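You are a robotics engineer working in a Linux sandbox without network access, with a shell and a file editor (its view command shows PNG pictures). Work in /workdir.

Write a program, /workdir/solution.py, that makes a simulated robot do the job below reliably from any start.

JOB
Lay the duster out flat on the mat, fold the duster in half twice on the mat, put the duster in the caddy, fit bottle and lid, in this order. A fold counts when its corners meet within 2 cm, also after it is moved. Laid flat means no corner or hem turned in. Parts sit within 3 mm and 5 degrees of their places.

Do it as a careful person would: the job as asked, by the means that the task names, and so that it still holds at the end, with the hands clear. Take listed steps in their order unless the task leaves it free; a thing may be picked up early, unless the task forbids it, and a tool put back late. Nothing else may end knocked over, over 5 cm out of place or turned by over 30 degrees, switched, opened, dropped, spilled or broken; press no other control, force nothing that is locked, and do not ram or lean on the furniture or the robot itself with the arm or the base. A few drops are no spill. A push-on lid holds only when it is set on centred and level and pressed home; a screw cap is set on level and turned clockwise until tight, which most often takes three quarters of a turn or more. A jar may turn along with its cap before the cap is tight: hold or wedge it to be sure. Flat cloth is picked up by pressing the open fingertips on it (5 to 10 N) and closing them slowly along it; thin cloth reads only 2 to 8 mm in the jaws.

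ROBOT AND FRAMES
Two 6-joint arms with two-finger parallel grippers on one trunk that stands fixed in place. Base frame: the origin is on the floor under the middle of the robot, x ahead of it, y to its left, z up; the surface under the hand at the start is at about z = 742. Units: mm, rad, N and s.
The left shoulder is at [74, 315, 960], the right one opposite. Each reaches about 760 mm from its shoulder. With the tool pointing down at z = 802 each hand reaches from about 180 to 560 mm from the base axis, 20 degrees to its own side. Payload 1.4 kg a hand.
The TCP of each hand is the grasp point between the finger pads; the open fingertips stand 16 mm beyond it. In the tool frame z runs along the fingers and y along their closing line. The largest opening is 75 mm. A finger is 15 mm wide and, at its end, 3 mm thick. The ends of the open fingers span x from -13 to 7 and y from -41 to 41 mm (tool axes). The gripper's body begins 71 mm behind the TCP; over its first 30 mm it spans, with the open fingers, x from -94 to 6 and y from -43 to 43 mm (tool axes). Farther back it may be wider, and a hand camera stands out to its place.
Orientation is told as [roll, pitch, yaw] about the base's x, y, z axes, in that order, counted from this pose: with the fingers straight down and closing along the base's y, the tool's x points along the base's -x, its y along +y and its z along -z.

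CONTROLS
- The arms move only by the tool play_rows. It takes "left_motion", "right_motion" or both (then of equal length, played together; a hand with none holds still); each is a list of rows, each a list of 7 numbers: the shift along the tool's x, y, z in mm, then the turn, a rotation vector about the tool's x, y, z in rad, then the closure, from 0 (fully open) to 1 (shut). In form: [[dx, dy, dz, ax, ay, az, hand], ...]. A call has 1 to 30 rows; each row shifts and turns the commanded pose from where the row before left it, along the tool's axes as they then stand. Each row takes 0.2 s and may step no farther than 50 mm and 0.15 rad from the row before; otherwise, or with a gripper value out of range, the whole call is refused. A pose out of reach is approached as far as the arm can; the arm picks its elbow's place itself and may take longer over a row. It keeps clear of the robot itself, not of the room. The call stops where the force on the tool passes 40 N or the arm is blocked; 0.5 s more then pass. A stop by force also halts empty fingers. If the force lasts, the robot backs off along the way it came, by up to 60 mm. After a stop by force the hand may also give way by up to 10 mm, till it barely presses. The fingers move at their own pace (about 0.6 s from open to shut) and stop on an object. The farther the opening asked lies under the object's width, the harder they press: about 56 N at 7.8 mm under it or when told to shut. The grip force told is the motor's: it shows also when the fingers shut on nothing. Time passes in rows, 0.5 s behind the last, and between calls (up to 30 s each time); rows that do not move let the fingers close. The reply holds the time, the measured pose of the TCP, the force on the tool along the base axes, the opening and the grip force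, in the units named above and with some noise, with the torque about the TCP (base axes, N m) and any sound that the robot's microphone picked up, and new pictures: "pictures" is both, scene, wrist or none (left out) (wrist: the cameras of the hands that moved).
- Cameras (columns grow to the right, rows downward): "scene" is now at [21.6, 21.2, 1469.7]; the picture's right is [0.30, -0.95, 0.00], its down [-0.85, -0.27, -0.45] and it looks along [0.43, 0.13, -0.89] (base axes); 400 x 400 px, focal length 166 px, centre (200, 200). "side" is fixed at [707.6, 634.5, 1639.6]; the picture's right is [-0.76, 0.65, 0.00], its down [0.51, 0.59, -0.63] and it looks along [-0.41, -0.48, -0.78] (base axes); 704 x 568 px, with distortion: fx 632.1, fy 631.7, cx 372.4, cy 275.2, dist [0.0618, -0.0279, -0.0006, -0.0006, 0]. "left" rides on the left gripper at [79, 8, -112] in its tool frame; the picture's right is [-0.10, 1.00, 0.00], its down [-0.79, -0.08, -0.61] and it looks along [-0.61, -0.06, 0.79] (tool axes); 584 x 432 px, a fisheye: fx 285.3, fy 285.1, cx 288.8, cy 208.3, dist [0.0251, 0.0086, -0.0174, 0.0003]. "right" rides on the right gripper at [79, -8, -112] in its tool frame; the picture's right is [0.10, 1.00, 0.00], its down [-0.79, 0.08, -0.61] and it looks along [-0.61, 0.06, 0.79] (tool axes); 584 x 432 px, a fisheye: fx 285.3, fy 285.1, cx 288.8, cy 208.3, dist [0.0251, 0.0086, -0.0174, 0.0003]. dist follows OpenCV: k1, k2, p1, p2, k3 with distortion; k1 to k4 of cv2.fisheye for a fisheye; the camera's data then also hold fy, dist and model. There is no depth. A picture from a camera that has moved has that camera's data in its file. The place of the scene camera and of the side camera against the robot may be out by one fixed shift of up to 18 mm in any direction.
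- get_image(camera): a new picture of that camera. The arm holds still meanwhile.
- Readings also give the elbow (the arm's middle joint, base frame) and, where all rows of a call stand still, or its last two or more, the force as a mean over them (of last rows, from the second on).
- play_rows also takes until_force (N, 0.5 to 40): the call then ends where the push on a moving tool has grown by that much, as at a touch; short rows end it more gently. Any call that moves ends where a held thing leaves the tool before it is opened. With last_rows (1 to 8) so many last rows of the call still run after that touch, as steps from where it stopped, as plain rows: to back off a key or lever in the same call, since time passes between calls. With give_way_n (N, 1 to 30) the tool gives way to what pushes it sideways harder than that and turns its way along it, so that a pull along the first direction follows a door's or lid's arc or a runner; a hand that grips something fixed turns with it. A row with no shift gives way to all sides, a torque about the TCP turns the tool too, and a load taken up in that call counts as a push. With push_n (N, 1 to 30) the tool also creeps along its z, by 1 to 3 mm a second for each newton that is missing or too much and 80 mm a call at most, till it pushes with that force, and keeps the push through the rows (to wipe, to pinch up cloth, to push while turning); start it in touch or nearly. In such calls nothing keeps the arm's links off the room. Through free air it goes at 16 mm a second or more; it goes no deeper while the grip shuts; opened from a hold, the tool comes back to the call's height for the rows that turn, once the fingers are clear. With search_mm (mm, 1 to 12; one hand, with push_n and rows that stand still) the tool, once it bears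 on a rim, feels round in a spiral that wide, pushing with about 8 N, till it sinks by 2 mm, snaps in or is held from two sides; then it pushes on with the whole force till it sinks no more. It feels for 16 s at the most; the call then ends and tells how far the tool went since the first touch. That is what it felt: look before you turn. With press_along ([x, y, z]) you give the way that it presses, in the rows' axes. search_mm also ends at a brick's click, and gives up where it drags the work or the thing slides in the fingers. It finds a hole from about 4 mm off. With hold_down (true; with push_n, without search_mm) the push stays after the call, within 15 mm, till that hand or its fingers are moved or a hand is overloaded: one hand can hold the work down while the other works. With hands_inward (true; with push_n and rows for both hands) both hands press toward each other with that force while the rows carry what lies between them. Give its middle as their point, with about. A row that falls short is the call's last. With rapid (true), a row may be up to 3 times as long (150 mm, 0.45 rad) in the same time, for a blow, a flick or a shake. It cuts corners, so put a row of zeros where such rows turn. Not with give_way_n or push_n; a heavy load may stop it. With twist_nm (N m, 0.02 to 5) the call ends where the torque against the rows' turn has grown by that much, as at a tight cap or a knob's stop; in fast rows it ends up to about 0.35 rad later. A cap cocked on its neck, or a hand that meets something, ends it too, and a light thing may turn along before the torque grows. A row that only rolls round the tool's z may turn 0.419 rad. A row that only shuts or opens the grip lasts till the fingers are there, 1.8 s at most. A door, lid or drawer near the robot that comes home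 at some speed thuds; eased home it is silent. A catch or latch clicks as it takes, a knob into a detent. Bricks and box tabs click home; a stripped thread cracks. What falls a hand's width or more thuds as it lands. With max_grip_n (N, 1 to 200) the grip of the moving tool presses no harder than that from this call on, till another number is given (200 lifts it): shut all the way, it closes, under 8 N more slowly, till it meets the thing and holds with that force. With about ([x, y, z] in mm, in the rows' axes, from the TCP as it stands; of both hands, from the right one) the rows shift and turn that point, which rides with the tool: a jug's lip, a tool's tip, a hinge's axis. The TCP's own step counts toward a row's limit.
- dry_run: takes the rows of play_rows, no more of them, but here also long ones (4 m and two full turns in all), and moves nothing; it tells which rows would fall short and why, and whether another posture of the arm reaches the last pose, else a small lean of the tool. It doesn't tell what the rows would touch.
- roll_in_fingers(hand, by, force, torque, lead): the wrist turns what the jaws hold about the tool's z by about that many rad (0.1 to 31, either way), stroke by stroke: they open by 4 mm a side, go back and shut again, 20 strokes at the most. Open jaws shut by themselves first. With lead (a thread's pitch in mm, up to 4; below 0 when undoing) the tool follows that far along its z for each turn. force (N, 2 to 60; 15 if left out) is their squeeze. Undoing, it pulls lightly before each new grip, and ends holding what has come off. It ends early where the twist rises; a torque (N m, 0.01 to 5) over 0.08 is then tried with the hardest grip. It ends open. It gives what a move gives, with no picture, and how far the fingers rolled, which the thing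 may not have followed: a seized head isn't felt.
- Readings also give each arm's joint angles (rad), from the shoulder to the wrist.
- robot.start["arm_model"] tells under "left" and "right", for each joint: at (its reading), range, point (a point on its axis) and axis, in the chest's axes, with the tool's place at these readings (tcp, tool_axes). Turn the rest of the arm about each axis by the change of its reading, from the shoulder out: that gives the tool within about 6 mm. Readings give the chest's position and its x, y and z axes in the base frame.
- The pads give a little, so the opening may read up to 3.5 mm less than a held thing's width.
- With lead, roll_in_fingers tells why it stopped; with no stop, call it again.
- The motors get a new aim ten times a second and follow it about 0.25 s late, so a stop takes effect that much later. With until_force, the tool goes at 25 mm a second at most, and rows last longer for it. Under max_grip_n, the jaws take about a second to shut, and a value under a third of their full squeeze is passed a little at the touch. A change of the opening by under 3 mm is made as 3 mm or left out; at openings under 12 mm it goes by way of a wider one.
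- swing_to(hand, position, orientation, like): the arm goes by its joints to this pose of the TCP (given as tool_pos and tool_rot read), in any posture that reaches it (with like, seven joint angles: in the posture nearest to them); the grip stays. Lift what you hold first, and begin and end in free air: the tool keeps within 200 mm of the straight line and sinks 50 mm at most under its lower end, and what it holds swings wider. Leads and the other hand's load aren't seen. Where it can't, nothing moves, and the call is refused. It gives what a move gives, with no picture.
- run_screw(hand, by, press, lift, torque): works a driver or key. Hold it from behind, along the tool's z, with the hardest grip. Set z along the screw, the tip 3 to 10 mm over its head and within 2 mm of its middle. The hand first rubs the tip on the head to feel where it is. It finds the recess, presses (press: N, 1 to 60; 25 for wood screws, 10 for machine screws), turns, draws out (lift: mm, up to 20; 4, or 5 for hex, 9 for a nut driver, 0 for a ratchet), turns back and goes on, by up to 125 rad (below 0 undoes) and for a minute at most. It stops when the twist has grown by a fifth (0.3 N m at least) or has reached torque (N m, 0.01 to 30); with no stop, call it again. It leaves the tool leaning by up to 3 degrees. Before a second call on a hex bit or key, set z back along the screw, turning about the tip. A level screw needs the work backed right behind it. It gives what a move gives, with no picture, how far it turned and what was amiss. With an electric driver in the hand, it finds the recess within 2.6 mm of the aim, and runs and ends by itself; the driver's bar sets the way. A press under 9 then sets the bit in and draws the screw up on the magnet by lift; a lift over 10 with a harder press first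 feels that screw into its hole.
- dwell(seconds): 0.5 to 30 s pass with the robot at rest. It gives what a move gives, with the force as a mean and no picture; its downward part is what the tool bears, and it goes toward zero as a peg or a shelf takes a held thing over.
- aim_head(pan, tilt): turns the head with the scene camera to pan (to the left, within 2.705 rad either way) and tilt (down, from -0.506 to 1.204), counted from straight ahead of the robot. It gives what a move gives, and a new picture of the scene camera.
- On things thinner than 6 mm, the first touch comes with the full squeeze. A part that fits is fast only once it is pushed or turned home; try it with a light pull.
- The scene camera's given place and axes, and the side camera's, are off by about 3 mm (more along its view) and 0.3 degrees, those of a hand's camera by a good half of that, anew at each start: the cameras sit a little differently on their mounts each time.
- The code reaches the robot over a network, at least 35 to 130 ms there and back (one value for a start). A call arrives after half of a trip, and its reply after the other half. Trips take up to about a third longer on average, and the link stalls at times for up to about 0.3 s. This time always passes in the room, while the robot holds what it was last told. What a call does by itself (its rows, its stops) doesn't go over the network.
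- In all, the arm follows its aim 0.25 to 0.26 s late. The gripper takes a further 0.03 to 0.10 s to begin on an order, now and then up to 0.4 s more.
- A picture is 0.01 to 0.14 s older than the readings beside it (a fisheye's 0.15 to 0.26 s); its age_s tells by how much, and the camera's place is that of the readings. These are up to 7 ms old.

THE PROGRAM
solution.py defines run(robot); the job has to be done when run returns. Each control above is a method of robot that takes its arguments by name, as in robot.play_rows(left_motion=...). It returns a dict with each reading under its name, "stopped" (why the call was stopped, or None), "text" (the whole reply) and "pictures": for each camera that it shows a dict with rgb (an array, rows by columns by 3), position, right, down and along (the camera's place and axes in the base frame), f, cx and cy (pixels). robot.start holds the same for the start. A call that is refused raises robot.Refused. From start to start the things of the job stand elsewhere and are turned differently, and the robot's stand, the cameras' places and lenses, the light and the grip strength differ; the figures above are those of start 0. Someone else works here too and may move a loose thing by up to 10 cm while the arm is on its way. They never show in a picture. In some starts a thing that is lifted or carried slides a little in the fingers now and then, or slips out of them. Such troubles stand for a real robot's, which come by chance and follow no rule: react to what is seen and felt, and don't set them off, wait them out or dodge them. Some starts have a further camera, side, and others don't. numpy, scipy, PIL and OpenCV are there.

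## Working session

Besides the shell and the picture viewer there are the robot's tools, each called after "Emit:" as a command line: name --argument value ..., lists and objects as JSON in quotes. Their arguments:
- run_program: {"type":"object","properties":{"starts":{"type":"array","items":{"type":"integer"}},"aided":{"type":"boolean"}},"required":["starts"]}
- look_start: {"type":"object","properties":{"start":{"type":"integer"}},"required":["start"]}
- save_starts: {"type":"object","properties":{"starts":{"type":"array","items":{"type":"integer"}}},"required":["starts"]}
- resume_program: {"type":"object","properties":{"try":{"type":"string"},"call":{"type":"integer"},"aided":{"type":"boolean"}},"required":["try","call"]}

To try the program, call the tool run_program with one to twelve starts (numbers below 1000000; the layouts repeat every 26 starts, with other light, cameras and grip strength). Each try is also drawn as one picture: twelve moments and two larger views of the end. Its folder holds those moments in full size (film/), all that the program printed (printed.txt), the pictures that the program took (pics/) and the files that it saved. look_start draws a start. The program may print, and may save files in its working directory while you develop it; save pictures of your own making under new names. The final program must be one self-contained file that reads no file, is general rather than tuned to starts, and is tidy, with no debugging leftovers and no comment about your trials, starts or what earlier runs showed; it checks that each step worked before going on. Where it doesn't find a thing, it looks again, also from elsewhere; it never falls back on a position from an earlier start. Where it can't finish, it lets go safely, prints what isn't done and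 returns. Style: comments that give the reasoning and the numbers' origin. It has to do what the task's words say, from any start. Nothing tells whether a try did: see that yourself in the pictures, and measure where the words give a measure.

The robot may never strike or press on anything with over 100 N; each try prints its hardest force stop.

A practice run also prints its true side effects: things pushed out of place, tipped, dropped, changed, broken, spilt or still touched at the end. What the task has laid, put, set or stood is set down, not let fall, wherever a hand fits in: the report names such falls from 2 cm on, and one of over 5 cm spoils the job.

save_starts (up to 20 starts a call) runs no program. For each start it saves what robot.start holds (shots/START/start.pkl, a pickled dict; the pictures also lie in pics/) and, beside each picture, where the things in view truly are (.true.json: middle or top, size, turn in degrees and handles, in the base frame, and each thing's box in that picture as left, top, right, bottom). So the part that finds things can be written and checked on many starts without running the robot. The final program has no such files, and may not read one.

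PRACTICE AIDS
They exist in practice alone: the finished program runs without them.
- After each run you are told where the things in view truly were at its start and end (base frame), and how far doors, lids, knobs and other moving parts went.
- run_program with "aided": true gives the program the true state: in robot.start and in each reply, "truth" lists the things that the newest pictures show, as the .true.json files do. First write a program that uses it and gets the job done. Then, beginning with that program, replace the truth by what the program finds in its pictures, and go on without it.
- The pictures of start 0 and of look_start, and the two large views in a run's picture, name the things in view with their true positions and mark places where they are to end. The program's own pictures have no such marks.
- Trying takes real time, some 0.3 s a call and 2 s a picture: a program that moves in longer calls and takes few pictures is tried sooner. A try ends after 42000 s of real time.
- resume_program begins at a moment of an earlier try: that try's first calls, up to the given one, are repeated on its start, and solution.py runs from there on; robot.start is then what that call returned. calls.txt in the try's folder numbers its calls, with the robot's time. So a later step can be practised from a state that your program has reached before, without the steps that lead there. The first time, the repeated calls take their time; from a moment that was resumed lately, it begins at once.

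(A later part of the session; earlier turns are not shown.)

```bash
cd /workdir; cat src/p07_pinching.py src/p11_main.py
```

```text
# ----------------------------------------------------------------------------
# Pinching the duster
# ----------------------------------------------------------------------------

PRESS = 6.0         # N; the task says 5 to 10
HELD = 0.9          # empty jaws read 0, one doubled layer about 1.6 mm
# Ways to pinch a corner, closing along one of its hems: how far the jaws' middle is along
# that hem and in from it, and their opening. The next is tried when one gets no hold.
PINCHES = [(25, 15, 42), (30, 17, 46), (39, 16, 44)]
PITCHES = sorted(np.arange(-0.5, 0.81, 0.1), key=abs)


def survey(rig, hands, square, distance=420):
    """Looks at the duster where it should be, and again from elsewhere if part of it is hidden; None if it is not on the mat."""
    duster, views = None, []
    for _ in range(3):
        views += look_at(rig, hands, spread_over(square, MAT_Z), distance, unlike=views)
        try:
            duster = Duster(views[-len(hands):], rig.mat.centre)
        except Failed:
            square, distance = rig.mat, 480
            continue
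        if duster.unseen < 15 or len(hands) == 1:
            break
        square = Square(duster.centre, 0, np.abs(duster.border - duster.centre).max())
    return duster


def stance_at(rig, hand, tips, yaw, pitches=PITCHES):
    """The most upright way to set both fingertips down at this place and yaw, or None.

    Far places need the hand swung forward, which works only when it faces away from its shoulder."""
    for pitch in pitches:
        # A swung hand stands on one edge of its fingers, which should be the one at this place.
        stance = Stance(tips + at(5 * np.clip(pitch / 0.15, -1, 1) * along(yaw), 6 * abs(np.sin(pitch))), yaw, pitch)
        pose = stance.leant(hand, 0)
        if (reaches(hand, *pose, spare=20) and reaches(hand, *stance.moved(25 * UP).leant(hand, 0))
                and rig.room_gap(hand, inverse(hand, *pose)[0]) > 0):
            return stance
    return None


def stances_at(rig, hand, tips, yaws, pitches=PITCHES):
    """Ways to set both fingertips down at this place at about one of these yaws, as (cost, stance), the best first."""
    found, home = [], bearing(hand, tips)
    wanted = wrap(np.array(yaws) - home)
    for yaw in {*np.clip(wanted[:, None] + (0, 0.2, -0.2, 0.45, -0.45, 0.8, -0.8), -1.8, 1.8).ravel()}:
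        stance = stance_at(rig, hand, tips, home + yaw, pitches)
        if stance:
            found.append((2.5 * np.abs(yaw - wanted).min() + 0.8 * abs(stance.pitch), stance))
    return sorted(found, key=lambda f: f[0])


class Grip:
    """A hand's way of pinching the duster by a spot of its outline.

    The hand shifts by `draw` while the jaws shut, so that the finger on the
    side of the duster's body stays put and only the other one gathers cloth."""

    def __init__(self, spot, stance, bite, draw, cost, layers=0):
        self.spot, self.bite, self.cost = spot, bite, cost
        self.draw = float(draw @ left_of(along(stance.yaw)))
        # With one finger on the mat and one on so many layers, the hand is rolled to touch with both.
        self.step = 2.0 * layers * np.sign(self.draw)
        self.stance = Stance(stance.tips + layers * UP, stance.yaw, stance.pitch, np.arcsin(self.step / bite))

    def shift(self, stance):
        return at(self.draw * left_of(along(stance.yaw)), 0)

    def shut(self):
        return self.stance.moved(self.shift(self.stance))

    def over(self, height):
        """A swung hand comes down along its fingers."""
        return self.stance.moved(at(-max(self.stance.pitch, 0) * max(height - 12, 0) * along(self.stance.yaw), height))

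    def approach(self):
        return self.over(75).moved(at(-12 * along(self.stance.yaw), 0))

    def overhang(self, way):
        """How far the spot lies beyond the shut jaws in this direction, as the cloth lay."""
        return float((self.spot.tip - self.shut().tips)[:2] @ way)


def grips_at(rig, hand, spot, offset, closing, bite, drawn=False, cost=0.0, layers=0):
    """Grips at an offset from the spot that close along a direction, the best first."""
    tips = at(spot.tip[:2] + offset, MAT_Z)
    if any(box.distance(tips) < bite / 2 + 8 for box, _ in rig.room.values()):
        return []
    return [Grip(spot, stance, bite, drawn * bite / 2 * closing, cost + more, layers)
            for more, stance in stances_at(rig, hand, tips, heading(closing) + np.array([-0.5, 0.5]) * np.pi)]


def spot_grips(rig, hand, spot, style=0, toward=None):
    """Grips for a corner or a point of a hem, the best first; `toward` is the way to the other hand.

    The weave bends easily only along the hems, so the jaws close along one: if they can,
    across the way to the other hand, as the ridge in them would else run on as a long pleat."""
    reach, inset, bite = PINCHES[style]
    if not isinstance(spot, Corner):
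        return grips_at(rig, hand, spot, -inset * spot.out, left_of(spot.out), bite)
    if spot.angle < 1.1:    # several layers rolled to a point
        return grips_at(rig, hand, spot, -32 * spot.out, left_of(spot.out), 45)
    grips = []
    for way, run, side in zip(spot.ways, spot.runs, (1, -1)):
        offset = (reach + inset * max(1 / np.tan(spot.angle), 0)) * way + side * inset * left_of(way)
        cost = 0.6 * ramp(run, 70, 30) + (0 if toward is None else 2.5 * abs(way @ unit(toward)))
        grips += grips_at(rig, hand, spot, offset, way, bite, drawn=True, cost=cost)
    return sorted(grips, key=lambda grip: grip.cost)


def grips_gap(rig, grips):
    """The least clearance on the way down to these grips and while they shut."""
    return rig.stance_gap(*({hand: stage(grip) for hand, grip in grips.items()}
                            for stage in (Grip.approach, lambda grip: grip.stance, Grip.shut)))


def holding(rig):
    return [hand for hand, arm in rig.arms.items() if arm.grip and arm.closure == 1 and HELD < arm.width < 24]


def find_again(view, spot):
    """How far from where it was seen before a close look shows the spot; None if the duster is not there."""
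    sighting, shifts = Sighting(view, spot.tip, 90), []
    if isinstance(spot, Corner):
        for other in sighting.corners:
            point, miss = meeting((spot.eye, other.eye), (spot.tip, other.tip))
            level = view.on_plane(view.project(other.tip), spot.tip[2])[0]
            # Two looks from much the same side don't tell the height.
            crossed = norm(np.cross(unit(point - spot.eye), unit(point - other.eye))) > 0.35
            tip = point if crossed and miss < 5 and MAT_Z - 4 < point[2] < MAT_Z + 40 else level
            if other.out @ spot.out > 0.6 and norm(tip[:2] - spot.tip[:2]) < 24:
                shifts.append(at(tip - spot.tip, 0))
    elif not spot.raised:
        steps = np.arange(-20.0, 21.0)
        cells = sighting.cell(spot.tip[:2] + np.outer(steps, spot.out))
        cloth = sighting.cloth[cells]
        edges = np.flatnonzero(cloth[:-1] & ~cloth[1:] & ~sighting.blind[cells][1:])
        shifts = [at(steps[edge] * spot.out, 0) for edge in edges]
    if shifts:
        return min(shifts, key=norm)
    inner, outer = (sighting.cell(spot.tip[:2] + np.outer(reach, spot.out)) for reach in ((-14, -32), (22, 45)))
    return np.zeros(3) if (sighting.cloth | sighting.hidden)[inner].any() and not sighting.cloth[outer].all() else None


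def pinch(rig, grips, force=PRESS, lift=30):
    """Pinches up the duster with {hand: grip}, and tells which hands got hold of it.

    Someone may have moved it while the arm was on its way, so each hand looks again from close by."""
    for hand, grip in grips.items():
        rig.arms[hand].closure, rig.arms[hand].grip = 1 - grip.bite / OPENING, grip
    rig.swing({hand: grip.approach() for hand, grip in grips.items()}, still=3)
    shifts = {hand: find_again(rig.look(hand), grip.spot) if grip.spot else np.zeros(3) for hand, grip in grips.items()}
    if any(shift is None for shift in shifts.values()):
        raise Failed("the duster is no longer where it was")

    def over(height):
        return {hand: grip.over(height).moved(shifts[hand]) for hand, grip in grips.items()}

    rig.line((over(40), 25), (over(12), 14), still=1)
    rig.settle(grips, tries=1)
    rig.line((over(2), 10))
    rig.press(grips, force)
    dev_pinch(rig, grips, shifts) #DEV
    rig.rub({hand: grip.shift(grip.stance) for hand, grip in grips.items()}, dict.fromkeys(grips, 0.0), force, 6, still=2)
    rig.line((rig.shifted(grips, 10 * UP), 8), (rig.shifted(grips, lift * UP), 15))
    say('lifted', [rig.arms[h].width for h in grips]) #DEV
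    missed = [hand for hand in grips if hand not in holding(rig)]
    if missed:  # a mere wisp of cloth must not be dragged off
        rig.grip(dict.fromkeys(missed, 30))
    return [hand for hand in grips if hand not in missed]


def take_hold(rig, grips):
    """Pinches; a hand that misses tries the other ways of pinching its spot."""
    pinch(rig, grips)
    for hand, grip in grips.items():
        for style in range(1, len(PINCHES)):
            if hand in holding(rig):
                break
            # Like the first in yaw, as the way on was planned with that.
            choices = [g for g in spot_grips(rig, hand, grip.spot, style) if grips_gap(rig, {hand: g}) > 0]
            if choices:
                pinch(rig, {hand: min(choices, key=lambda g: g.cost + abs(wrap(g.stance.yaw - grip.stance.yaw)))})
    return holding(rig)


def let_go(rig, hands, wider=22):
    """Opens on the mat as the pinch closed, and further, which smooths its ridge out again; then rises."""
    arms = {hand: rig.arms[hand] for hand in hands}
    widths = {hand: min(arm.grip.bite + wider, OPENING) for hand, arm in arms.items()}
    rig.press(hands, 2.5)
    rig.rub({hand: -arm.grip.shift(arm.stance) * widths[hand] / arm.grip.bite for hand, arm in arms.items()}, widths, 2.5, 7)
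    rise(rig, hands)


def rise(rig, hands):
    for hand in hands:
        rig.arms[hand].grip = None
    rig.line((rig.shifted(hands, 20 * UP), 10), (rig.shifted(hands, 100 * UP), 40))


class Stroke:
    """A shut fingertip's way on the duster: it presses at `start`, drags by each of `legs`, and hops on by each of `dabs`."""

    def __init__(self, start, legs, dabs=()):
        self.start, self.legs, self.dabs = start, legs, dabs

    def stages(self, stance):
        high = [stance.moved(height * UP) for height in (60, 12)]
        return high + [stance.moved(at(shift, 0)) for shift in np.cumsum([(0, 0), *self.legs, *self.dabs], axis=0)]


def plan_strokes(rig, hands, strokes):
    """Which of these hands makes which stroke, as {hand: (stance, stroke)}; None if they can't."""
    best = np.inf, None
    for order in permutations(hands, len(strokes)):
        tasks = dict(zip(order, strokes))
        found = [stances_at(rig, hand, stroke.start, bearing(hand, stroke.start) + np.array([0, 1.3, -1.3]))[:4]
                 for hand, stroke in tasks.items()]
        for choice in product(*found):
            starts = rig.kept_apart({hand: stance for hand, (_, stance) in zip(order, choice)})
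            cost = sum(cost + norm(starts[hand].pointing() - stance.pointing()) for hand, (cost, stance) in zip(order, choice))
            steps = [dict(zip(order, stage)) for stage in zip(*(tasks[hand].stages(starts[hand]) for hand in order))]
            if cost < best[0] and rig.stance_gap(*steps) > -3:
                best = cost, {hand: (starts[hand], tasks[hand]) for hand in order}
    return best[1]


def make_strokes(rig, plan, force, friction, exact=False):
    stages = [dict(zip(plan, stage)) for stage in zip(*(stroke.stages(stance) for stance, stroke in plan.values()))]
    for hand in plan:
        rig.arms[hand].closure = 1.0
    rig.swing(stages[0])
    rig.line((stages[1], 20), still=1)
    rig.settle(plan, tries=1)
    rig.line((stages[2], 10))
    rig.press(plan, force)
    say('pressed', *[x for hand in plan for x in (hand, 'err', rig.arms[hand].tips() - plan[hand][1].start, 'F', rig.arms[hand].force)]) #DEV
    rig.slide([dict(zip(plan, shifts)) for shifts in zip(*(stroke.legs for _, stroke in plan.values()))], force, friction, exact)
    for shifts in zip(*(stroke.dabs for _, stroke in plan.values())):
        ends = {hand: rig.arms[hand].stance.moved(at(shift, 0)) for hand, shift in zip(plan, shifts)}
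        rig.line((rig.shifted(plan, 8 * UP), 5), ({hand: end.moved(7 * UP) for hand, end in ends.items()}, 7), (ends, 8))
        rig.press(plan, force, still=0)
    rise(rig, plan)


class TwoHands:
    """Both hands on the duster, to be moved and turned as one."""

    MOST = 1.8      # a hand's yaw from its bearing

    def __init__(self, stances):
        self.stances = stances
        left, right = stances["left"].tips, stances["right"].tips
        self.width, self.middle, self.line = norm(left - right), (left + right)[:2] / 2, heading(left - right)

    def yaw(self, hand, place, twist):
        """The hand's yaw, counted from its bearing, when it has turned along with the duster."""
        stance = self.stances[hand]
        home = bearing(hand, stance.tips)
        return wrap(stance.yaw - home) + twist + home - bearing(hand, place)

    def over(self, middle, height, twist, width):
        places = {hand: middle + side * along(self.line + twist) * width / 2 for hand, side in SIDE.items()}
        return {hand: Stance(at(place, MAT_Z + height), bearing(hand, place) + np.clip(self.yaw(hand, place, twist), -self.MOST, self.MOST))
                for hand, place in places.items()}


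def set_down(rig):
    """Lowers whatever the hands still hold of the duster, well inside the mat's edges, and lets go."""
    hands = holding(rig)
    if hands:
        middle = np.mean([rig.arms[hand].stance.tips for hand in hands], axis=0)
        shift = at(rig.floor.nearest(middle, 130) - middle[:2], 0)
        # From over the caddy it must first clear the rim, hanging at full length.
        up = max(1020 - middle[2], 0) * UP if rig.floor.outside(middle) > 20 else 0 * UP
        rig.line((rig.shifted(hands, up), 30), (rig.shifted(hands, up + shift), 30),
                 ({hand: s.raised_to(MAT_Z + 8) for hand, s in rig.shifted(hands, shift).items()}, 20))
        let_go(rig, hands, 0)


def retreat(rig):
    """After a knock or a failed step: lets go, and gets both hands up and away."""
    for attempt in range(4):
        try:
            if attempt < 2:
                set_down(rig)
            rig.grip(dict.fromkeys(SIDE, 55), still=2, max_grip_n=200)
            for arm in rig.arms.values():
                arm.grip = None
            low = [hand for hand, arm in rig.arms.items() if arm.stance.tips[2] < 850]
            if low and (attempt % 2 or rig.arms_gap({}) > -5):
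                rig.follow([{hand: backed(rig.arms[hand].goal, distance) for hand in low} for distance in (25, 70)])
            park(rig, SIDE)
            return
        except Failed as failure:
            print("while backing off:", failure)
            say('FAILED retreat', failure) #DEV


# ----------------------------------------------------------------------------
# The job
# ----------------------------------------------------------------------------

def get_ready(rig):
    for last in (False, False, True):
        try:
            calibrate(rig)
            return take_stock(rig)
        except Failed as failure:
            if last:
                raise
            print("while getting ready:", failure)


def close_caddy(rig):
    """The lid passes close by the bottle, so that is looked at once more."""
    fit_part(rig, Lid)
    if not any(is_fitted(rig, Bottle) for _ in range(3)):
        fit_part(rig, Bottle)


def run(robot):
    rig = Rig(robot)
    steps = [("find the things", get_ready),
             ("lay the duster flat, fold it twice and put it in the caddy", stow_duster),
             ("fit the bottle", lambda rig: fit_part(rig, Bottle)),
             ("fit the lid", close_caddy)]
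    for index, (_, step) in enumerate(steps):
        try:
            step(rig)
        except (Failed, robot.Refused) as failure:
            print("Stopped: %s. Not done: %s." % (failure, "; ".join(name for name, _ in steps[index:])))
            return retreat(rig)
    park(rig, SIDE)
    print("The job is done.")
```

```bash
cd /workdir; cat src/p03_arm.py
```

```text
# ----------------------------------------------------------------------------
# The arms: self-calibration on the mat, and moves that allow for friction
# ----------------------------------------------------------------------------

class Calibration:
    """Kalman filter for how an arm truly stands, given its readings.

    The readings are off by up to 6 degrees. Every hand picture that shows the
    mat's edges tells the camera's true pose, and so trains this model. All
    places in the program are thereby counted from the mat.

    Unknowns, as (mean, spread), from fits of this model to the arms:"""

    PRIOR = np.array(
        [(0, .015), (0, .02), (0, .02), (0, .05), (0, .05), (0, .06)]              # joint offsets, rad
        + [(.42, .15), (.08, .05), (.05, .05), (.07, .1), (.15, .1), (.12, .1)]    # twist per rad of lag
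        + [(0, 1e-6), (.0008, .0005), (0, .0015), (.007, .004), (.008, .01), (.004, .01)]  # sag per N m
        + [(0, 1.5), (0, 1.5), (0, 4), (0, .003), (0, .003), (0, .003)]            # tool shift and turn
        + [(6, 14), (0, 14), (0, 5), (0, .008), (-.015, .008)])                    # base shift and lean
    UNMODELLED = np.diag(np.square([0.8, 0.8, 0.6, 0.002, 0.002, 0.002]))          # what such fits leave

    def __init__(self, hand):
        self.hand = hand
        self.mean = self.PRIOR[:, 0].copy()
        self.cov = np.diag(self.PRIOR[:, 1] ** 2)

    def pose(self, q, lag):
        """The true TCP and tool axes, and how they change with the unknowns."""
        p, rot, points, axes = forward(self.hand, q)
        # Rough masses (kg) of the links and the hand; only the trend with posture matters.
        masses = [(1, points[1:3].mean(0), 1.2), (2, points[2:4].mean(0), 1.0),
                  (4, points[4], 0.85), (5, p - rot @ (30, 0, 95), 0.8)]
        load = 9.81e-3 * sum(m * (np.arange(6) <= link) * cross2(c - points, axes) for link, c, m in masses)
        m = self.mean
        p, rot, points, axes = forward(self.hand, q + m[:6] + m[6:12] * lag + m[12:18] * load)
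        joints = np.vstack([np.cross(axes, p - points).T, axes.T])
        arm, lean = p + rot @ m[18:21] - points[0], turn([m[27], m[28], 0])
        base = np.vstack([np.c_[np.eye(3), np.cross(np.eye(3)[:2], arm).T], np.c_[np.zeros((3, 3)), np.eye(3)[:, :2]]])
        slope = np.hstack([joints, joints * lag, joints * load, np.kron(np.eye(2), rot), base])
        return points[0] + m[24:27] + lean @ arm, lean @ rot @ turn(m[21:24]), slope

    def joints_for(self, p, rot):
        """The readings at which the tool truly has this pose. At an end stop it gives up 1 degree rather than 1 mm."""
        q, weights = np.clip(inverse(self.hand, p, rot)[0], JOINT_MIN, JOINT_MAX), np.repeat((1, 57), 3)
        for _ in range(6):
            true_p, true_rot, slope = self.pose(q, np.zeros(6))
            error = weights * np.r_[p - true_p, turn_vector(rot @ true_rot.T)]
            bounds = np.maximum(JOINT_MIN - q, -0.3), np.minimum(JOINT_MAX - q, 0.3)
            step = lsq_linear(weights[:, None] * slope[:, :6], error, bounds, method="bvls").x
            q = q + step
            if norm(step) < 0.002:
                break
        return q

    def correct(self, view, read, q, lag, mat):
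        """Gives the view its true place, and the tool's as view.tool; learns from the mat's edges, if given."""
        p, rot, slope = self.pose(q, lag)
        offset, mount = read[1].T @ (view.p - read[0]), read[1].T @ view.rot
        rays = []
        if mat is not None:
            rays = view.rays(mat_border(view))
            rays = rays[np.abs(mat.outside(border_misfit(mat, MAT_Z, rays, p + rot @ offset, rot @ mount)[1])) < 90]
        spread = slope @ self.cov @ slope.T + self.UNMODELLED
        whiten = np.linalg.cholesky(np.linalg.inv(spread)).T
        x, view.support = np.zeros(6), 0

        def misfit(x):
            tool = turn(x[3:]) @ rot
            return view.focal[0] * border_misfit(mat, MAT_Z, rays, p + x[:3] + tool @ offset, tool @ mount)[0]

        def slope_at(x):
            steps = np.diag([0.1] * 3 + [0.0003] * 3)
            return np.array([(misfit(x + s) - misfit(x - s)) / (2 * s.sum()) for s in steps]).T

        if len(rays) >= 30:
            # Neighbouring border points err together, so each counts as if good to 1 px only.
            first = np.clip(view.focal[0] * np.sqrt(np.trace(spread[3:, 3:])) + 2, 3, 25)
            for width in np.repeat(np.geomspace(first, 0.7, 5), 3):
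                r, grad = misfit(x), slope_at(x)
                # What hides the mat gives false edges inside it, never outside.
                weight = 1 / (1 + (r / width / np.where(r > 0, 1 + width / 8, 1)) ** 2) ** 2 / max(width / 2, 1) ** 2
                info = grad.T @ (weight[:, None] * grad)
                pull = grad.T @ (weight * (grad @ x - r))
                x = np.linalg.solve(info + whiten.T @ whiten, pull)
            r = misfit(x)
            support = int(np.sum(np.abs(r) < 0.8))
            if support >= max(25, 0.4 * len(r)) and np.mean(r > 2.5) < 0.08 and norm(whiten @ x) < 7:
                view.support = support
                gain = self.cov @ slope.T @ whiten.T @ whiten
                self.mean += gain @ x
                self.cov -= gain @ (spread - np.linalg.inv(info + whiten.T @ whiten)) @ gain.T
            else:
                x = np.zeros(6)
        view.tool = p + x[:3], turn(x[3:]) @ rot
        view.p, view.rot = view.tool[0] + view.tool[1] @ offset, view.tool[1] @ mount
        view.surprise = x


class Arm:
    # Friction leaves each joint about this far short of its command (readings against commands).
    FRICTION = np.array([0.005, 0.018, 0.016, 0.011, 0.010, 0.009])
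    STIFFNESS = np.array([80.0, 80.0, 80.0, 10.0, 10.0, 10.0])   # N m / rad; agrees with the force readings

    def __init__(self, hand, reply):
        self.hand = hand
        self.calibration = Calibration(hand)
        self.closure = 0.0
        self.grip = None    # how it pinches the duster, while it does
        self.in_step = True     # whether the commanded pose is known exactly
        self.take(reply)
        self.anchor()

    def take(self, reply):
        rot = Rotation.from_euler("xyz", reply[self.hand + "_tool_rot"]).as_matrix() @ FINGERS_DOWN
        self.read = np.array(reply[self.hand + "_tool_pos"], float), rot
        self.q = inverse(self.hand, *self.read)[0]
        self.width, self.joints = reply[self.hand + "_width"], list(reply[self.hand + "_joint angles"])
        self.squeeze = reply[self.hand + "_finger_force"]
        self.force = np.array(reply.get(self.hand + "_mean force", reply[self.hand + "_force"]), float)

    def anchor(self):
        """Takes the present readings for the commanded pose."""
        self.sent, self.aim, self.lead = self.read, self.q.copy(), np.zeros(6)
        self.goal = self.pose()
        self.stance = stance_of(*self.goal)

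    def lag(self):
        return np.clip(self.q - inverse(self.hand, *self.sent)[0], -0.04, 0.04)

    def pose(self):
        return self.calibration.pose(self.q, self.lag())[:2]

    def tips(self):
        p, rot = self.pose()
        return p + rot @ (-3, 0, TIP)

    def command(self, q):
        """Joint command that brings the arm to q: it leads by the friction, the way each joint goes."""
        step = q - self.aim
        moving = np.abs(step) > 0.0015
        self.lead = np.where(moving, np.sign(step) * self.FRICTION, self.lead)
        self.aim = np.where(moving, q, self.aim)
        return np.clip(q + self.lead, JOINT_MIN - 0.03, JOINT_MAX + 0.03)

    def pushing(self, pose, force, point=(-3, 0, TIP)):
        """Joint command for a pose in which a point of the tool bears on something: it bends the soft joints just so far."""
        self.goal, q = pose, self.calibration.joints_for(*pose)
        p, rot, points, axes = forward(self.hand, q)
        return self.command(q + np.cross(axes, p + rot @ point - points) @ force / 1000 / self.STIFFNESS)

    def row_to(self, q, closure):
        p, rot = forward(self.hand, q)[:2]
        row = [*(self.sent[1].T @ (p - self.sent[0])), *turn_vector(self.sent[1].T @ rot), closure]
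        self.sent = p, rot
        return [float(v) for v in row]


def rest_stance(hand):
    """Up and out to the side, out of the other hand's way and of the head's view."""
    return Stance((280, 400 * SIDE[hand], 965), 0, 0.15)


def raised(hand, p, rot):
    """This pose moved up over everything on the table, and inward where the reach asks for it."""
    inward = -at(along(bearing(hand, p)), 0)
    for back in range(0, 120, 15):
        higher = at(p, max(p[2], 915)) + back * inward
        if reaches(hand, higher, rot, spare=5, margin=0):
            return higher, rot
    return p, rot


def rows_needed(hand, q0, q1):
    """A row may go 50 mm and 0.15 rad at most; the fastest eighth of the move sets the pace.

    Shoulder and elbow lift the arm's weight, and fall behind if asked for more than 0.1 rad a row."""
    poses = [forward(hand, q)[:2] for q in np.linspace(q0, q1, 9)]
    pace = max(max(norm(p1 - p0) / 46, norm(turn_vector(rot0.T @ rot1)) / 0.138)
               for (p0, rot0), (p1, rot1) in zip(poses, poses[1:]))
    return max(1, int(np.ceil(8 * pace)), int(np.ceil((np.abs(q1 - q0) / (.14, .1, .1, .16, .16, .16)).max())))


def straight(starts, legs):
    """The hands' stances at each row on straight lines; each leg is ({hand: stance}, mm to a row)."""
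    for goals, step in legs:
        # The yaw is counted from the arm's bearing, so it never passes the last joint's end stops.
        ends = {hand: [np.r_[s.tips, wrap(s.yaw - bearing(hand, s.tips)), s.pitch, s.roll] for s in (starts[hand], goal)]
                for hand, goal in goals.items()}
        count = int(np.ceil(max(max(norm((b - a)[:3]) / step, norm((b - a)[3:]) / 0.12, 1) for a, b in ends.values())))
        for share in np.arange(1, count + 1) / count:
            between = {hand: a + share * (b - a) for hand, (a, b) in ends.items()}
            yield {hand: Stance(x[:3], x[3] + bearing(hand, x), *x[4:]) for hand, x in between.items()}
        starts = goals


class Rig:
    """Both arms and the cameras. Poses given to it are true ones: (TCP, tool axes)."""

    def __init__(self, robot):
        self.robot = robot
        self.arms = {hand: Arm(hand, robot.start) for hand in SIDE}
        self.mat = self.caddy = None
        self.floor = None   # the part of the mat that is clear of other things
        self.room = {}      # boxes to keep out of, by name, as (footprint, top)
        self.chance = np.random.default_rng(0)      # so that no second look is from just the same place

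    def take(self, reply):
        for arm in self.arms.values():
            arm.take(reply)
        return reply

    def angles(self, hand):
        return inverse(hand, *self.arms[hand].goal)[0]

    def room_gap(self, hand, q):
        """How clear one arm is of the table, the boxes and the robot's body."""
        shape = balls(hand, q)
        gaps = [body_gap(hand, q), (shape[1:, 2] - shape[1:, 3]).min() - MAT_Z]
        for square, top in self.room.values():
            gaps.append((np.hypot(square.distance(shape), np.maximum(shape[:, 2] - top, 0)) - shape[:, 3]).min())
        return min(gaps)

    def arms_gap(self, angles):
        """How clear the arms are of each other with these hands at these joint angles, and the other as it stands.

        The robot refuses a row by its own readings, so those must be clear too; 12 mm are for the commands' lead."""
        angles = {hand: angles[hand] if hand in angles else self.angles(hand) for hand in SIDE}
        least = gap(*(balls(hand, q) for hand, q in angles.items()))
        if least < 60:
            errors = {hand: arm.calibration.mean for hand, arm in self.arms.items()}
            least = min(least + 6, gap(*(balls(hand, q - errors[hand][:6]) - np.r_[errors[hand][24:27], 0]
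                                         for hand, q in angles.items())))
        return least - 12

    def clearance(self, angles):
        return min(self.arms_gap(angles), *(self.room_gap(hand, q) for hand, q in angles.items()))

    def stance_gap(self, *steps):
        """The least clearance in mm over these {hand: stance}."""
        return min(self.clearance(angles_of(poses_of(stances))) for stances in steps)

    def kept_apart(self, stances):
        """Where the arms would meet, these hands lean away from each other until they don't."""
        left, right = (stances.get(hand, arm.stance).tips for hand, arm in self.arms.items())
        inward, best = unit(unit((right - left)[:2]) + (0, -1)), (-np.inf, stances)
        for lean in np.arange(0, 0.9, 0.04):
            leant = {hand: stance.swung(SIDE[hand] * lean * inward) for hand, stance in stances.items()}
            best = max(best, (self.arms_gap(angles_of(poses_of(leant))), leant), key=lambda b: b[0])
            if best[0] >= 0:
                break
        return best[1]

    def play(self, commands, still=0, **options):
        """Plays joint commands, given for each hand as a list of (angles, closure)."""
        steps = {hand: [] for hand in commands}
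        last = {hand: inverse(hand, *self.arms[hand].sent)[0] for hand in commands}
        for step in zip(*commands.values()):
            parts = 1 if options.get("rapid") else max(rows_needed(hand, last[hand], q) for hand, (q, _) in zip(commands, step))
            for hand, (q, closure) in zip(commands, step):
                steps[hand] += [(between, closure) for between in np.linspace(last[hand], q, parts + 1)[1:]]
                last[hand], self.arms[hand].closure = q, closure
        for hand in commands:
            steps[hand] += [(last[hand], self.arms[hand].closure)] * still
        count = max(map(len, steps.values()))
        for first in range(0, count, 30):
            before = {hand: self.arms[hand].sent for hand in commands}
            rows = {hand + "_motion": [self.arms[hand].row_to(*step) for step in steps[hand][first:first + 30]]
                    for hand in commands}
            try:
                reply = self.take(self.robot.play_rows(**rows, **options))
            except self.robot.Refused as refusal:
                for hand, sent in before.items():
                    self.arms[hand].anchor()
                    self.arms[hand].sent = sent
                raise Knocked(str(refusal))
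            # A row that falls short ends the call as well, but is told under a name of its own.
            stopped = reply["stopped"] or next((str(reply[name]) for name in reply if "out of reach" in name), None)
            if not stopped:
                continue
            say('SHORT', [reply[n] for n in reply if 'out of reach' in n], 'gap', self.arms_gap({h: a.q + a.calibration.mean[:6] for h, a in self.arms.items()}), [np.round(a.q, 3).tolist() for a in self.arms.values()]) #DEV
            for arm in self.arms.values():     # after a stop the robot commands the pose that it measures
                arm.sent, arm.in_step = arm.read if arm.hand in commands else arm.sent, False
            # Cloth that shifts between closing jaws stops a call too; the caller checks its grip. A near miss does no harm either.
            row, short = re.search(r"row (\d+)", stopped), re.search(r"short by ([\d.]+) mm and ([\d.]+) rad", stopped)
            near_miss = not reply["stopped"] and short and float(short[1]) <= 20 and float(short[2]) <= 0.11
            if not near_miss and ("left the tool" not in stopped or any(self.arms[hand].grip is None for hand in commands)):
                for hand in commands:
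                    self.arms[hand].anchor()
                raise Knocked(stopped)
            done = first + (int(row[1]) if row else 30)
            if done < count or not near_miss:
                self.play({hand: steps[hand][min(done, count - 1):] for hand in commands}, **options)
            return

    def fall_into_step(self, hand):
        """Rows only shift the commanded pose. After a call was cut short, this tells the robot the pose itself."""
        arm = self.arms[hand]
        angles = Rotation.from_matrix(arm.sent[1] @ FINGERS_DOWN).as_euler("xyz")
        try:
            before = arm.read[0] #DEV
            self.take(self.robot.swing_to(hand=hand, position=arm.sent[0].tolist(), orientation=angles.tolist(), like=arm.joints))
            say('INSTEP', hand, arm.read[0] - before) #DEV
            arm.in_step = True
        except self.robot.Refused as refusal:
            print("swing_to:", refusal)

    def follow(self, path, still=0, **options):
        """Goes by the joints through a list of {hand: pose}, a row or more to each."""
        commands = {}
        for hand, goal in path[-1].items():
            arm = self.arms[hand]
            commands[hand] = [(arm.command(arm.calibration.joints_for(*poses[hand])), arm.closure) for poses in path]
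            arm.goal = goal
        self.play(commands, still, **options)

    def parted(self, poses):
        """Poses a little way off, to which these hands get with the arms drawing apart from the start."""
        start = angles_of(poses)

        def moved(hand, outward, up):
            q = inverse(hand, poses[hand][0] + up * UP, poses[hand][1])[0]
            return q - (outward, 0, 0, 0, 0, 0)

        def merit(end):
            steps = [{hand: start[hand] + share * (q - start[hand]) for hand, q in end.items()} for share in (0.1, 0.4, 1)]
            room = min(0, *(self.room_gap(hand, q) for step in steps for hand, q in step.items()))
            return np.dot([self.arms_gap(step) for step in steps], (6, 1, 0.3)) + 8 * room

        ways = [[moved(hand, outward, up) for outward in (0, 0.2) for up in (0, 40) if up or not outward or p[2] > 790]
                for hand, (p, _) in poses.items()]
        best = max((dict(zip(poses, ends)) for ends in product(*ways)), key=merit)
        return {hand: forward(hand, q)[:2] for hand, q in best.items()}

    def swing(self, goals, still=0):
        """By the joints to these poses or stances, round about if the straight way is not clear."""
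        poses = {hand: goal.pose(hand) if isinstance(goal, Stance) else goal for hand, goal in goals.items()}
        now, first = {hand: self.arms[hand].goal for hand in goals}, []

        def aside(where):
            return {hand: stance_of(*pose).moved((0, 55 * SIDE[hand], 45)).pose(hand) for hand, pose in where.items()}

        def least_gap(route):
            stops = [np.array([*angles_of(stop).values()]) for stop in [now] + route + [poses]]
            return min(self.clearance(dict(zip(poses, q))) for a, b in zip(stops, stops[1:]) for q in np.linspace(a, b, 12))

        if self.arms_gap({}) < -5:  # from so near, the robot lets the arms only part
            now = self.parted(now)
            first = [now]
        rest = {hand: rest_stance(hand).pose(hand) for hand in goals}
        risen, above = ({hand: raised(hand, *where[hand]) for hand in goals} for where in (now, poses))
        routes = [[], [above], [risen], [risen, above], [aside(poses)], [aside(now)], [aside(now), aside(poses)],
                  [risen, aside(above), aside(poses)], [aside(now), aside(risen), aside(above), aside(poses)]]
        routes += [[risen, {**risen, hand: above[hand]}, above] for hand in goals]
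        routes += [[aside(risen), rest, {**rest, hand: aside(above)[hand]}, aside(above)] for hand in goals]
        enough = min(5, *(self.clearance(angles_of(end)) - 3 for end in (now, poses)))
        route = next((route for route in routes if least_gap(route) >= enough), None)
        if route is None:
            route = max(routes, key=least_gap)
            say('tight swing', least_gap(route), enough) #DEV
            if least_gap(route) < min(enough - 5, -18):   # more than the balls and boxes have to spare
                raise Failed("no clear way for the arm")
        for hand, goal in goals.items():
            self.arms[hand].stance = goal if isinstance(goal, Stance) else stance_of(*goal)
        self.follow(first + route + [poses], still)
        for hand in goals:
            if not self.arms[hand].in_step:
                self.fall_into_step(hand)
                self.follow([{hand: poses[hand]}], still)

    def line(self, *legs, still=0, **options):
        """Straight from stance to stance; each leg is ({hand: stance}, mm to a row)."""
        steps = [self.kept_apart(stances) for stances in straight({hand: arm.stance for hand, arm in self.arms.items()}, legs)]
        for hand, stance in steps[-1].items():
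            self.arms[hand].stance = stance
        self.follow([poses_of(stances) for stances in steps], still, **options)

    def shifted(self, hands, shift):
        return {hand: self.arms[hand].stance.moved(shift) for hand in hands}

    def press(self, hands, force, still=1):
        """Leans the fingertips on what is under them."""
        self.play({hand: [(self.arms[hand].pushing(self.arms[hand].goal, -share * force * UP), self.arms[hand].closure)
                          for share in (0.5, 1)] for hand in hands}, still)

    def rub(self, shifts, widths, force, rows, still=1):
        """Slides the hands by these shifts with a downward force, while the jaws go to these openings."""
        commands = {}
        for hand, shift in shifts.items():
            arm = self.arms[hand]
            closures = np.linspace(arm.closure, 1 - widths[hand] / OPENING, rows + 1)[1:]
            # Small steps under 12 mm would go by way of a wider opening, so that part is one step.
            closures[:-1] = np.minimum(closures[:-1], 0.8)
            start, step, commands[hand] = arm.stance, arm.grip.step * (closures[-1] > 0.9), []
            for row, closure in enumerate(closures, 1):
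                arm.stance = start.moved(shift * row / rows)
                if step:
                    arm.stance.roll = np.arcsin(step / max(OPENING * (1 - closure), 10 + 1.5 * abs(step)))
                # A row that only works the jaws may last 1.8 s; with a hair of roll it lasts 0.2 s.
                hair = (0, 0, 0, 0, 0, 0.002 * ((rows - row) % 2))
                commands[hand].append((arm.pushing(arm.stance.pose(hand), -force * UP) + hair, float(closure)))
        self.play(commands, still)

    def slide(self, legs, force, friction, exact=False):
        """Drags the fingertips along with a downward force; each leg is a shift for each hand.

        The soft wrists would trail by 2 cm, so the commands also allow for this share of the force as friction.
        With `exact`, the readings tell how far they have got, and they go on until they are there."""
        arms = {hand: self.arms[hand] for hand in legs[0]}
        ends = {hand: arm.tips()[:2] + sum(leg[hand] for leg in legs) for hand, arm in arms.items()}
        ways = [{hand: unit(shift) for hand, shift in leg.items()} for leg in legs]
        for _ in range(4 if exact else 1):
            commands = {hand: [] for hand in arms}
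            for shifts, way in zip(legs, ways):
                rows = max(int(np.ceil(max(map(norm, shifts.values())) / 7)), 1)
                for hand, arm in arms.items():
                    for _ in range(rows):
                        arm.stance = arm.stance.moved(at(shifts[hand] / rows, 0))
                        commands[hand].append((arm.pushing(arm.stance.pose(hand), force * at(friction * way[hand], -1)), arm.closure))
            self.play(commands, still=1)
            legs, ways = [{hand: ends[hand] - arm.tips()[:2] for hand, arm in arms.items()}], ways[-1:]
            say('slid', *[x for hand, arm in arms.items() for x in (hand, 'lacking', legs[0][hand], 'z', float(arm.tips()[2]), 'F', arm.force)]) #DEV
            if max(legs[0][hand] @ ways[0][hand] for hand in arms) < 2:
                break
        for arm in arms.values():   # else they would go on as the force lets up
            arm.stance = Stance(at(arm.tips(), arm.stance.tips[2]), arm.stance.yaw, arm.stance.pitch, arm.stance.roll)

    def settle(self, hands, within=2.0, tries=3):
        """Takes out what friction has left between each hand and its goal."""
        for _ in range(tries):
            commands = {}
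            for hand in hands:
                arm = self.arms[hand]
                p, rot = arm.pose()
                if norm(p - arm.goal[0]) + 100 * norm(turn_vector(rot @ arm.goal[1].T)) <= within + 0.5:
                    continue
                error = arm.calibration.joints_for(*arm.goal) - arm.calibration.joints_for(p, rot)
                lead, way = inverse(hand, *arm.sent)[0] - arm.q, np.sign(error)
                # A joint that is pushed the right way already needs the rest of the way on top;
                # one that must turn back needs its friction the other way as well.
                moving = np.abs(error) > np.array([1, 1, 1, 2, 2, 4]) * 0.001
                arm.lead = np.where(moving, way * np.maximum(way * lead, 0.85 * Arm.FRICTION), lead)
                arm.aim = arm.q + error * moving
                commands[hand] = [(arm.aim + arm.lead, arm.closure)]
            if not commands:
                return
            self.play(commands, still=1)

    def grip(self, widths, still=0, **options):
        """Moves the jaws to these openings; the row lasts until they are there."""
        self.play({hand: [(inverse(hand, *self.arms[hand].sent)[0], 1 - width / OPENING)]
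                   for hand, width in widths.items()}, still, **options)

    def look(self, hand, learn=True):
        """A picture from a hand at rest, with its true place. learn=False leaves the calibration alone."""
        arm = self.arms[hand]
        for _ in range(4):
            view = View(self.robot.get_image(camera=hand)["pictures"][hand])
            # A picture is older than its given place, so it is of use only if the arm had come to rest.
            if norm(view.p - arm.read[0] - arm.read[1] @ hand_camera(hand)[0]) < 2.5:
                break
            say('stale', norm(view.p - arm.read[0] - arm.read[1] @ hand_camera(hand)[0])) #DEV
            self.take(self.robot.dwell(seconds=0.5))
        arm.calibration.correct(view, arm.read, arm.q, arm.lag(), self.mat if learn else None)
        rows, cols = view.rgb.shape[:2]
        covered = behind_gripper(np.stack(np.meshgrid(np.arange(cols), np.arange(rows)), -1), arm.width).astype(np.uint8)
        for *centre, radius in balls(OTHER[hand], self.angles(OTHER[hand])):
            size = view.focal[0] * (radius + 15) / max(norm(centre - view.p), 100)
            cv2.circle(covered, tuple(int(x) for x in view.project(centre)[0]), int(size), 1, -1)
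        view.covered = covered > 0
        return view
```

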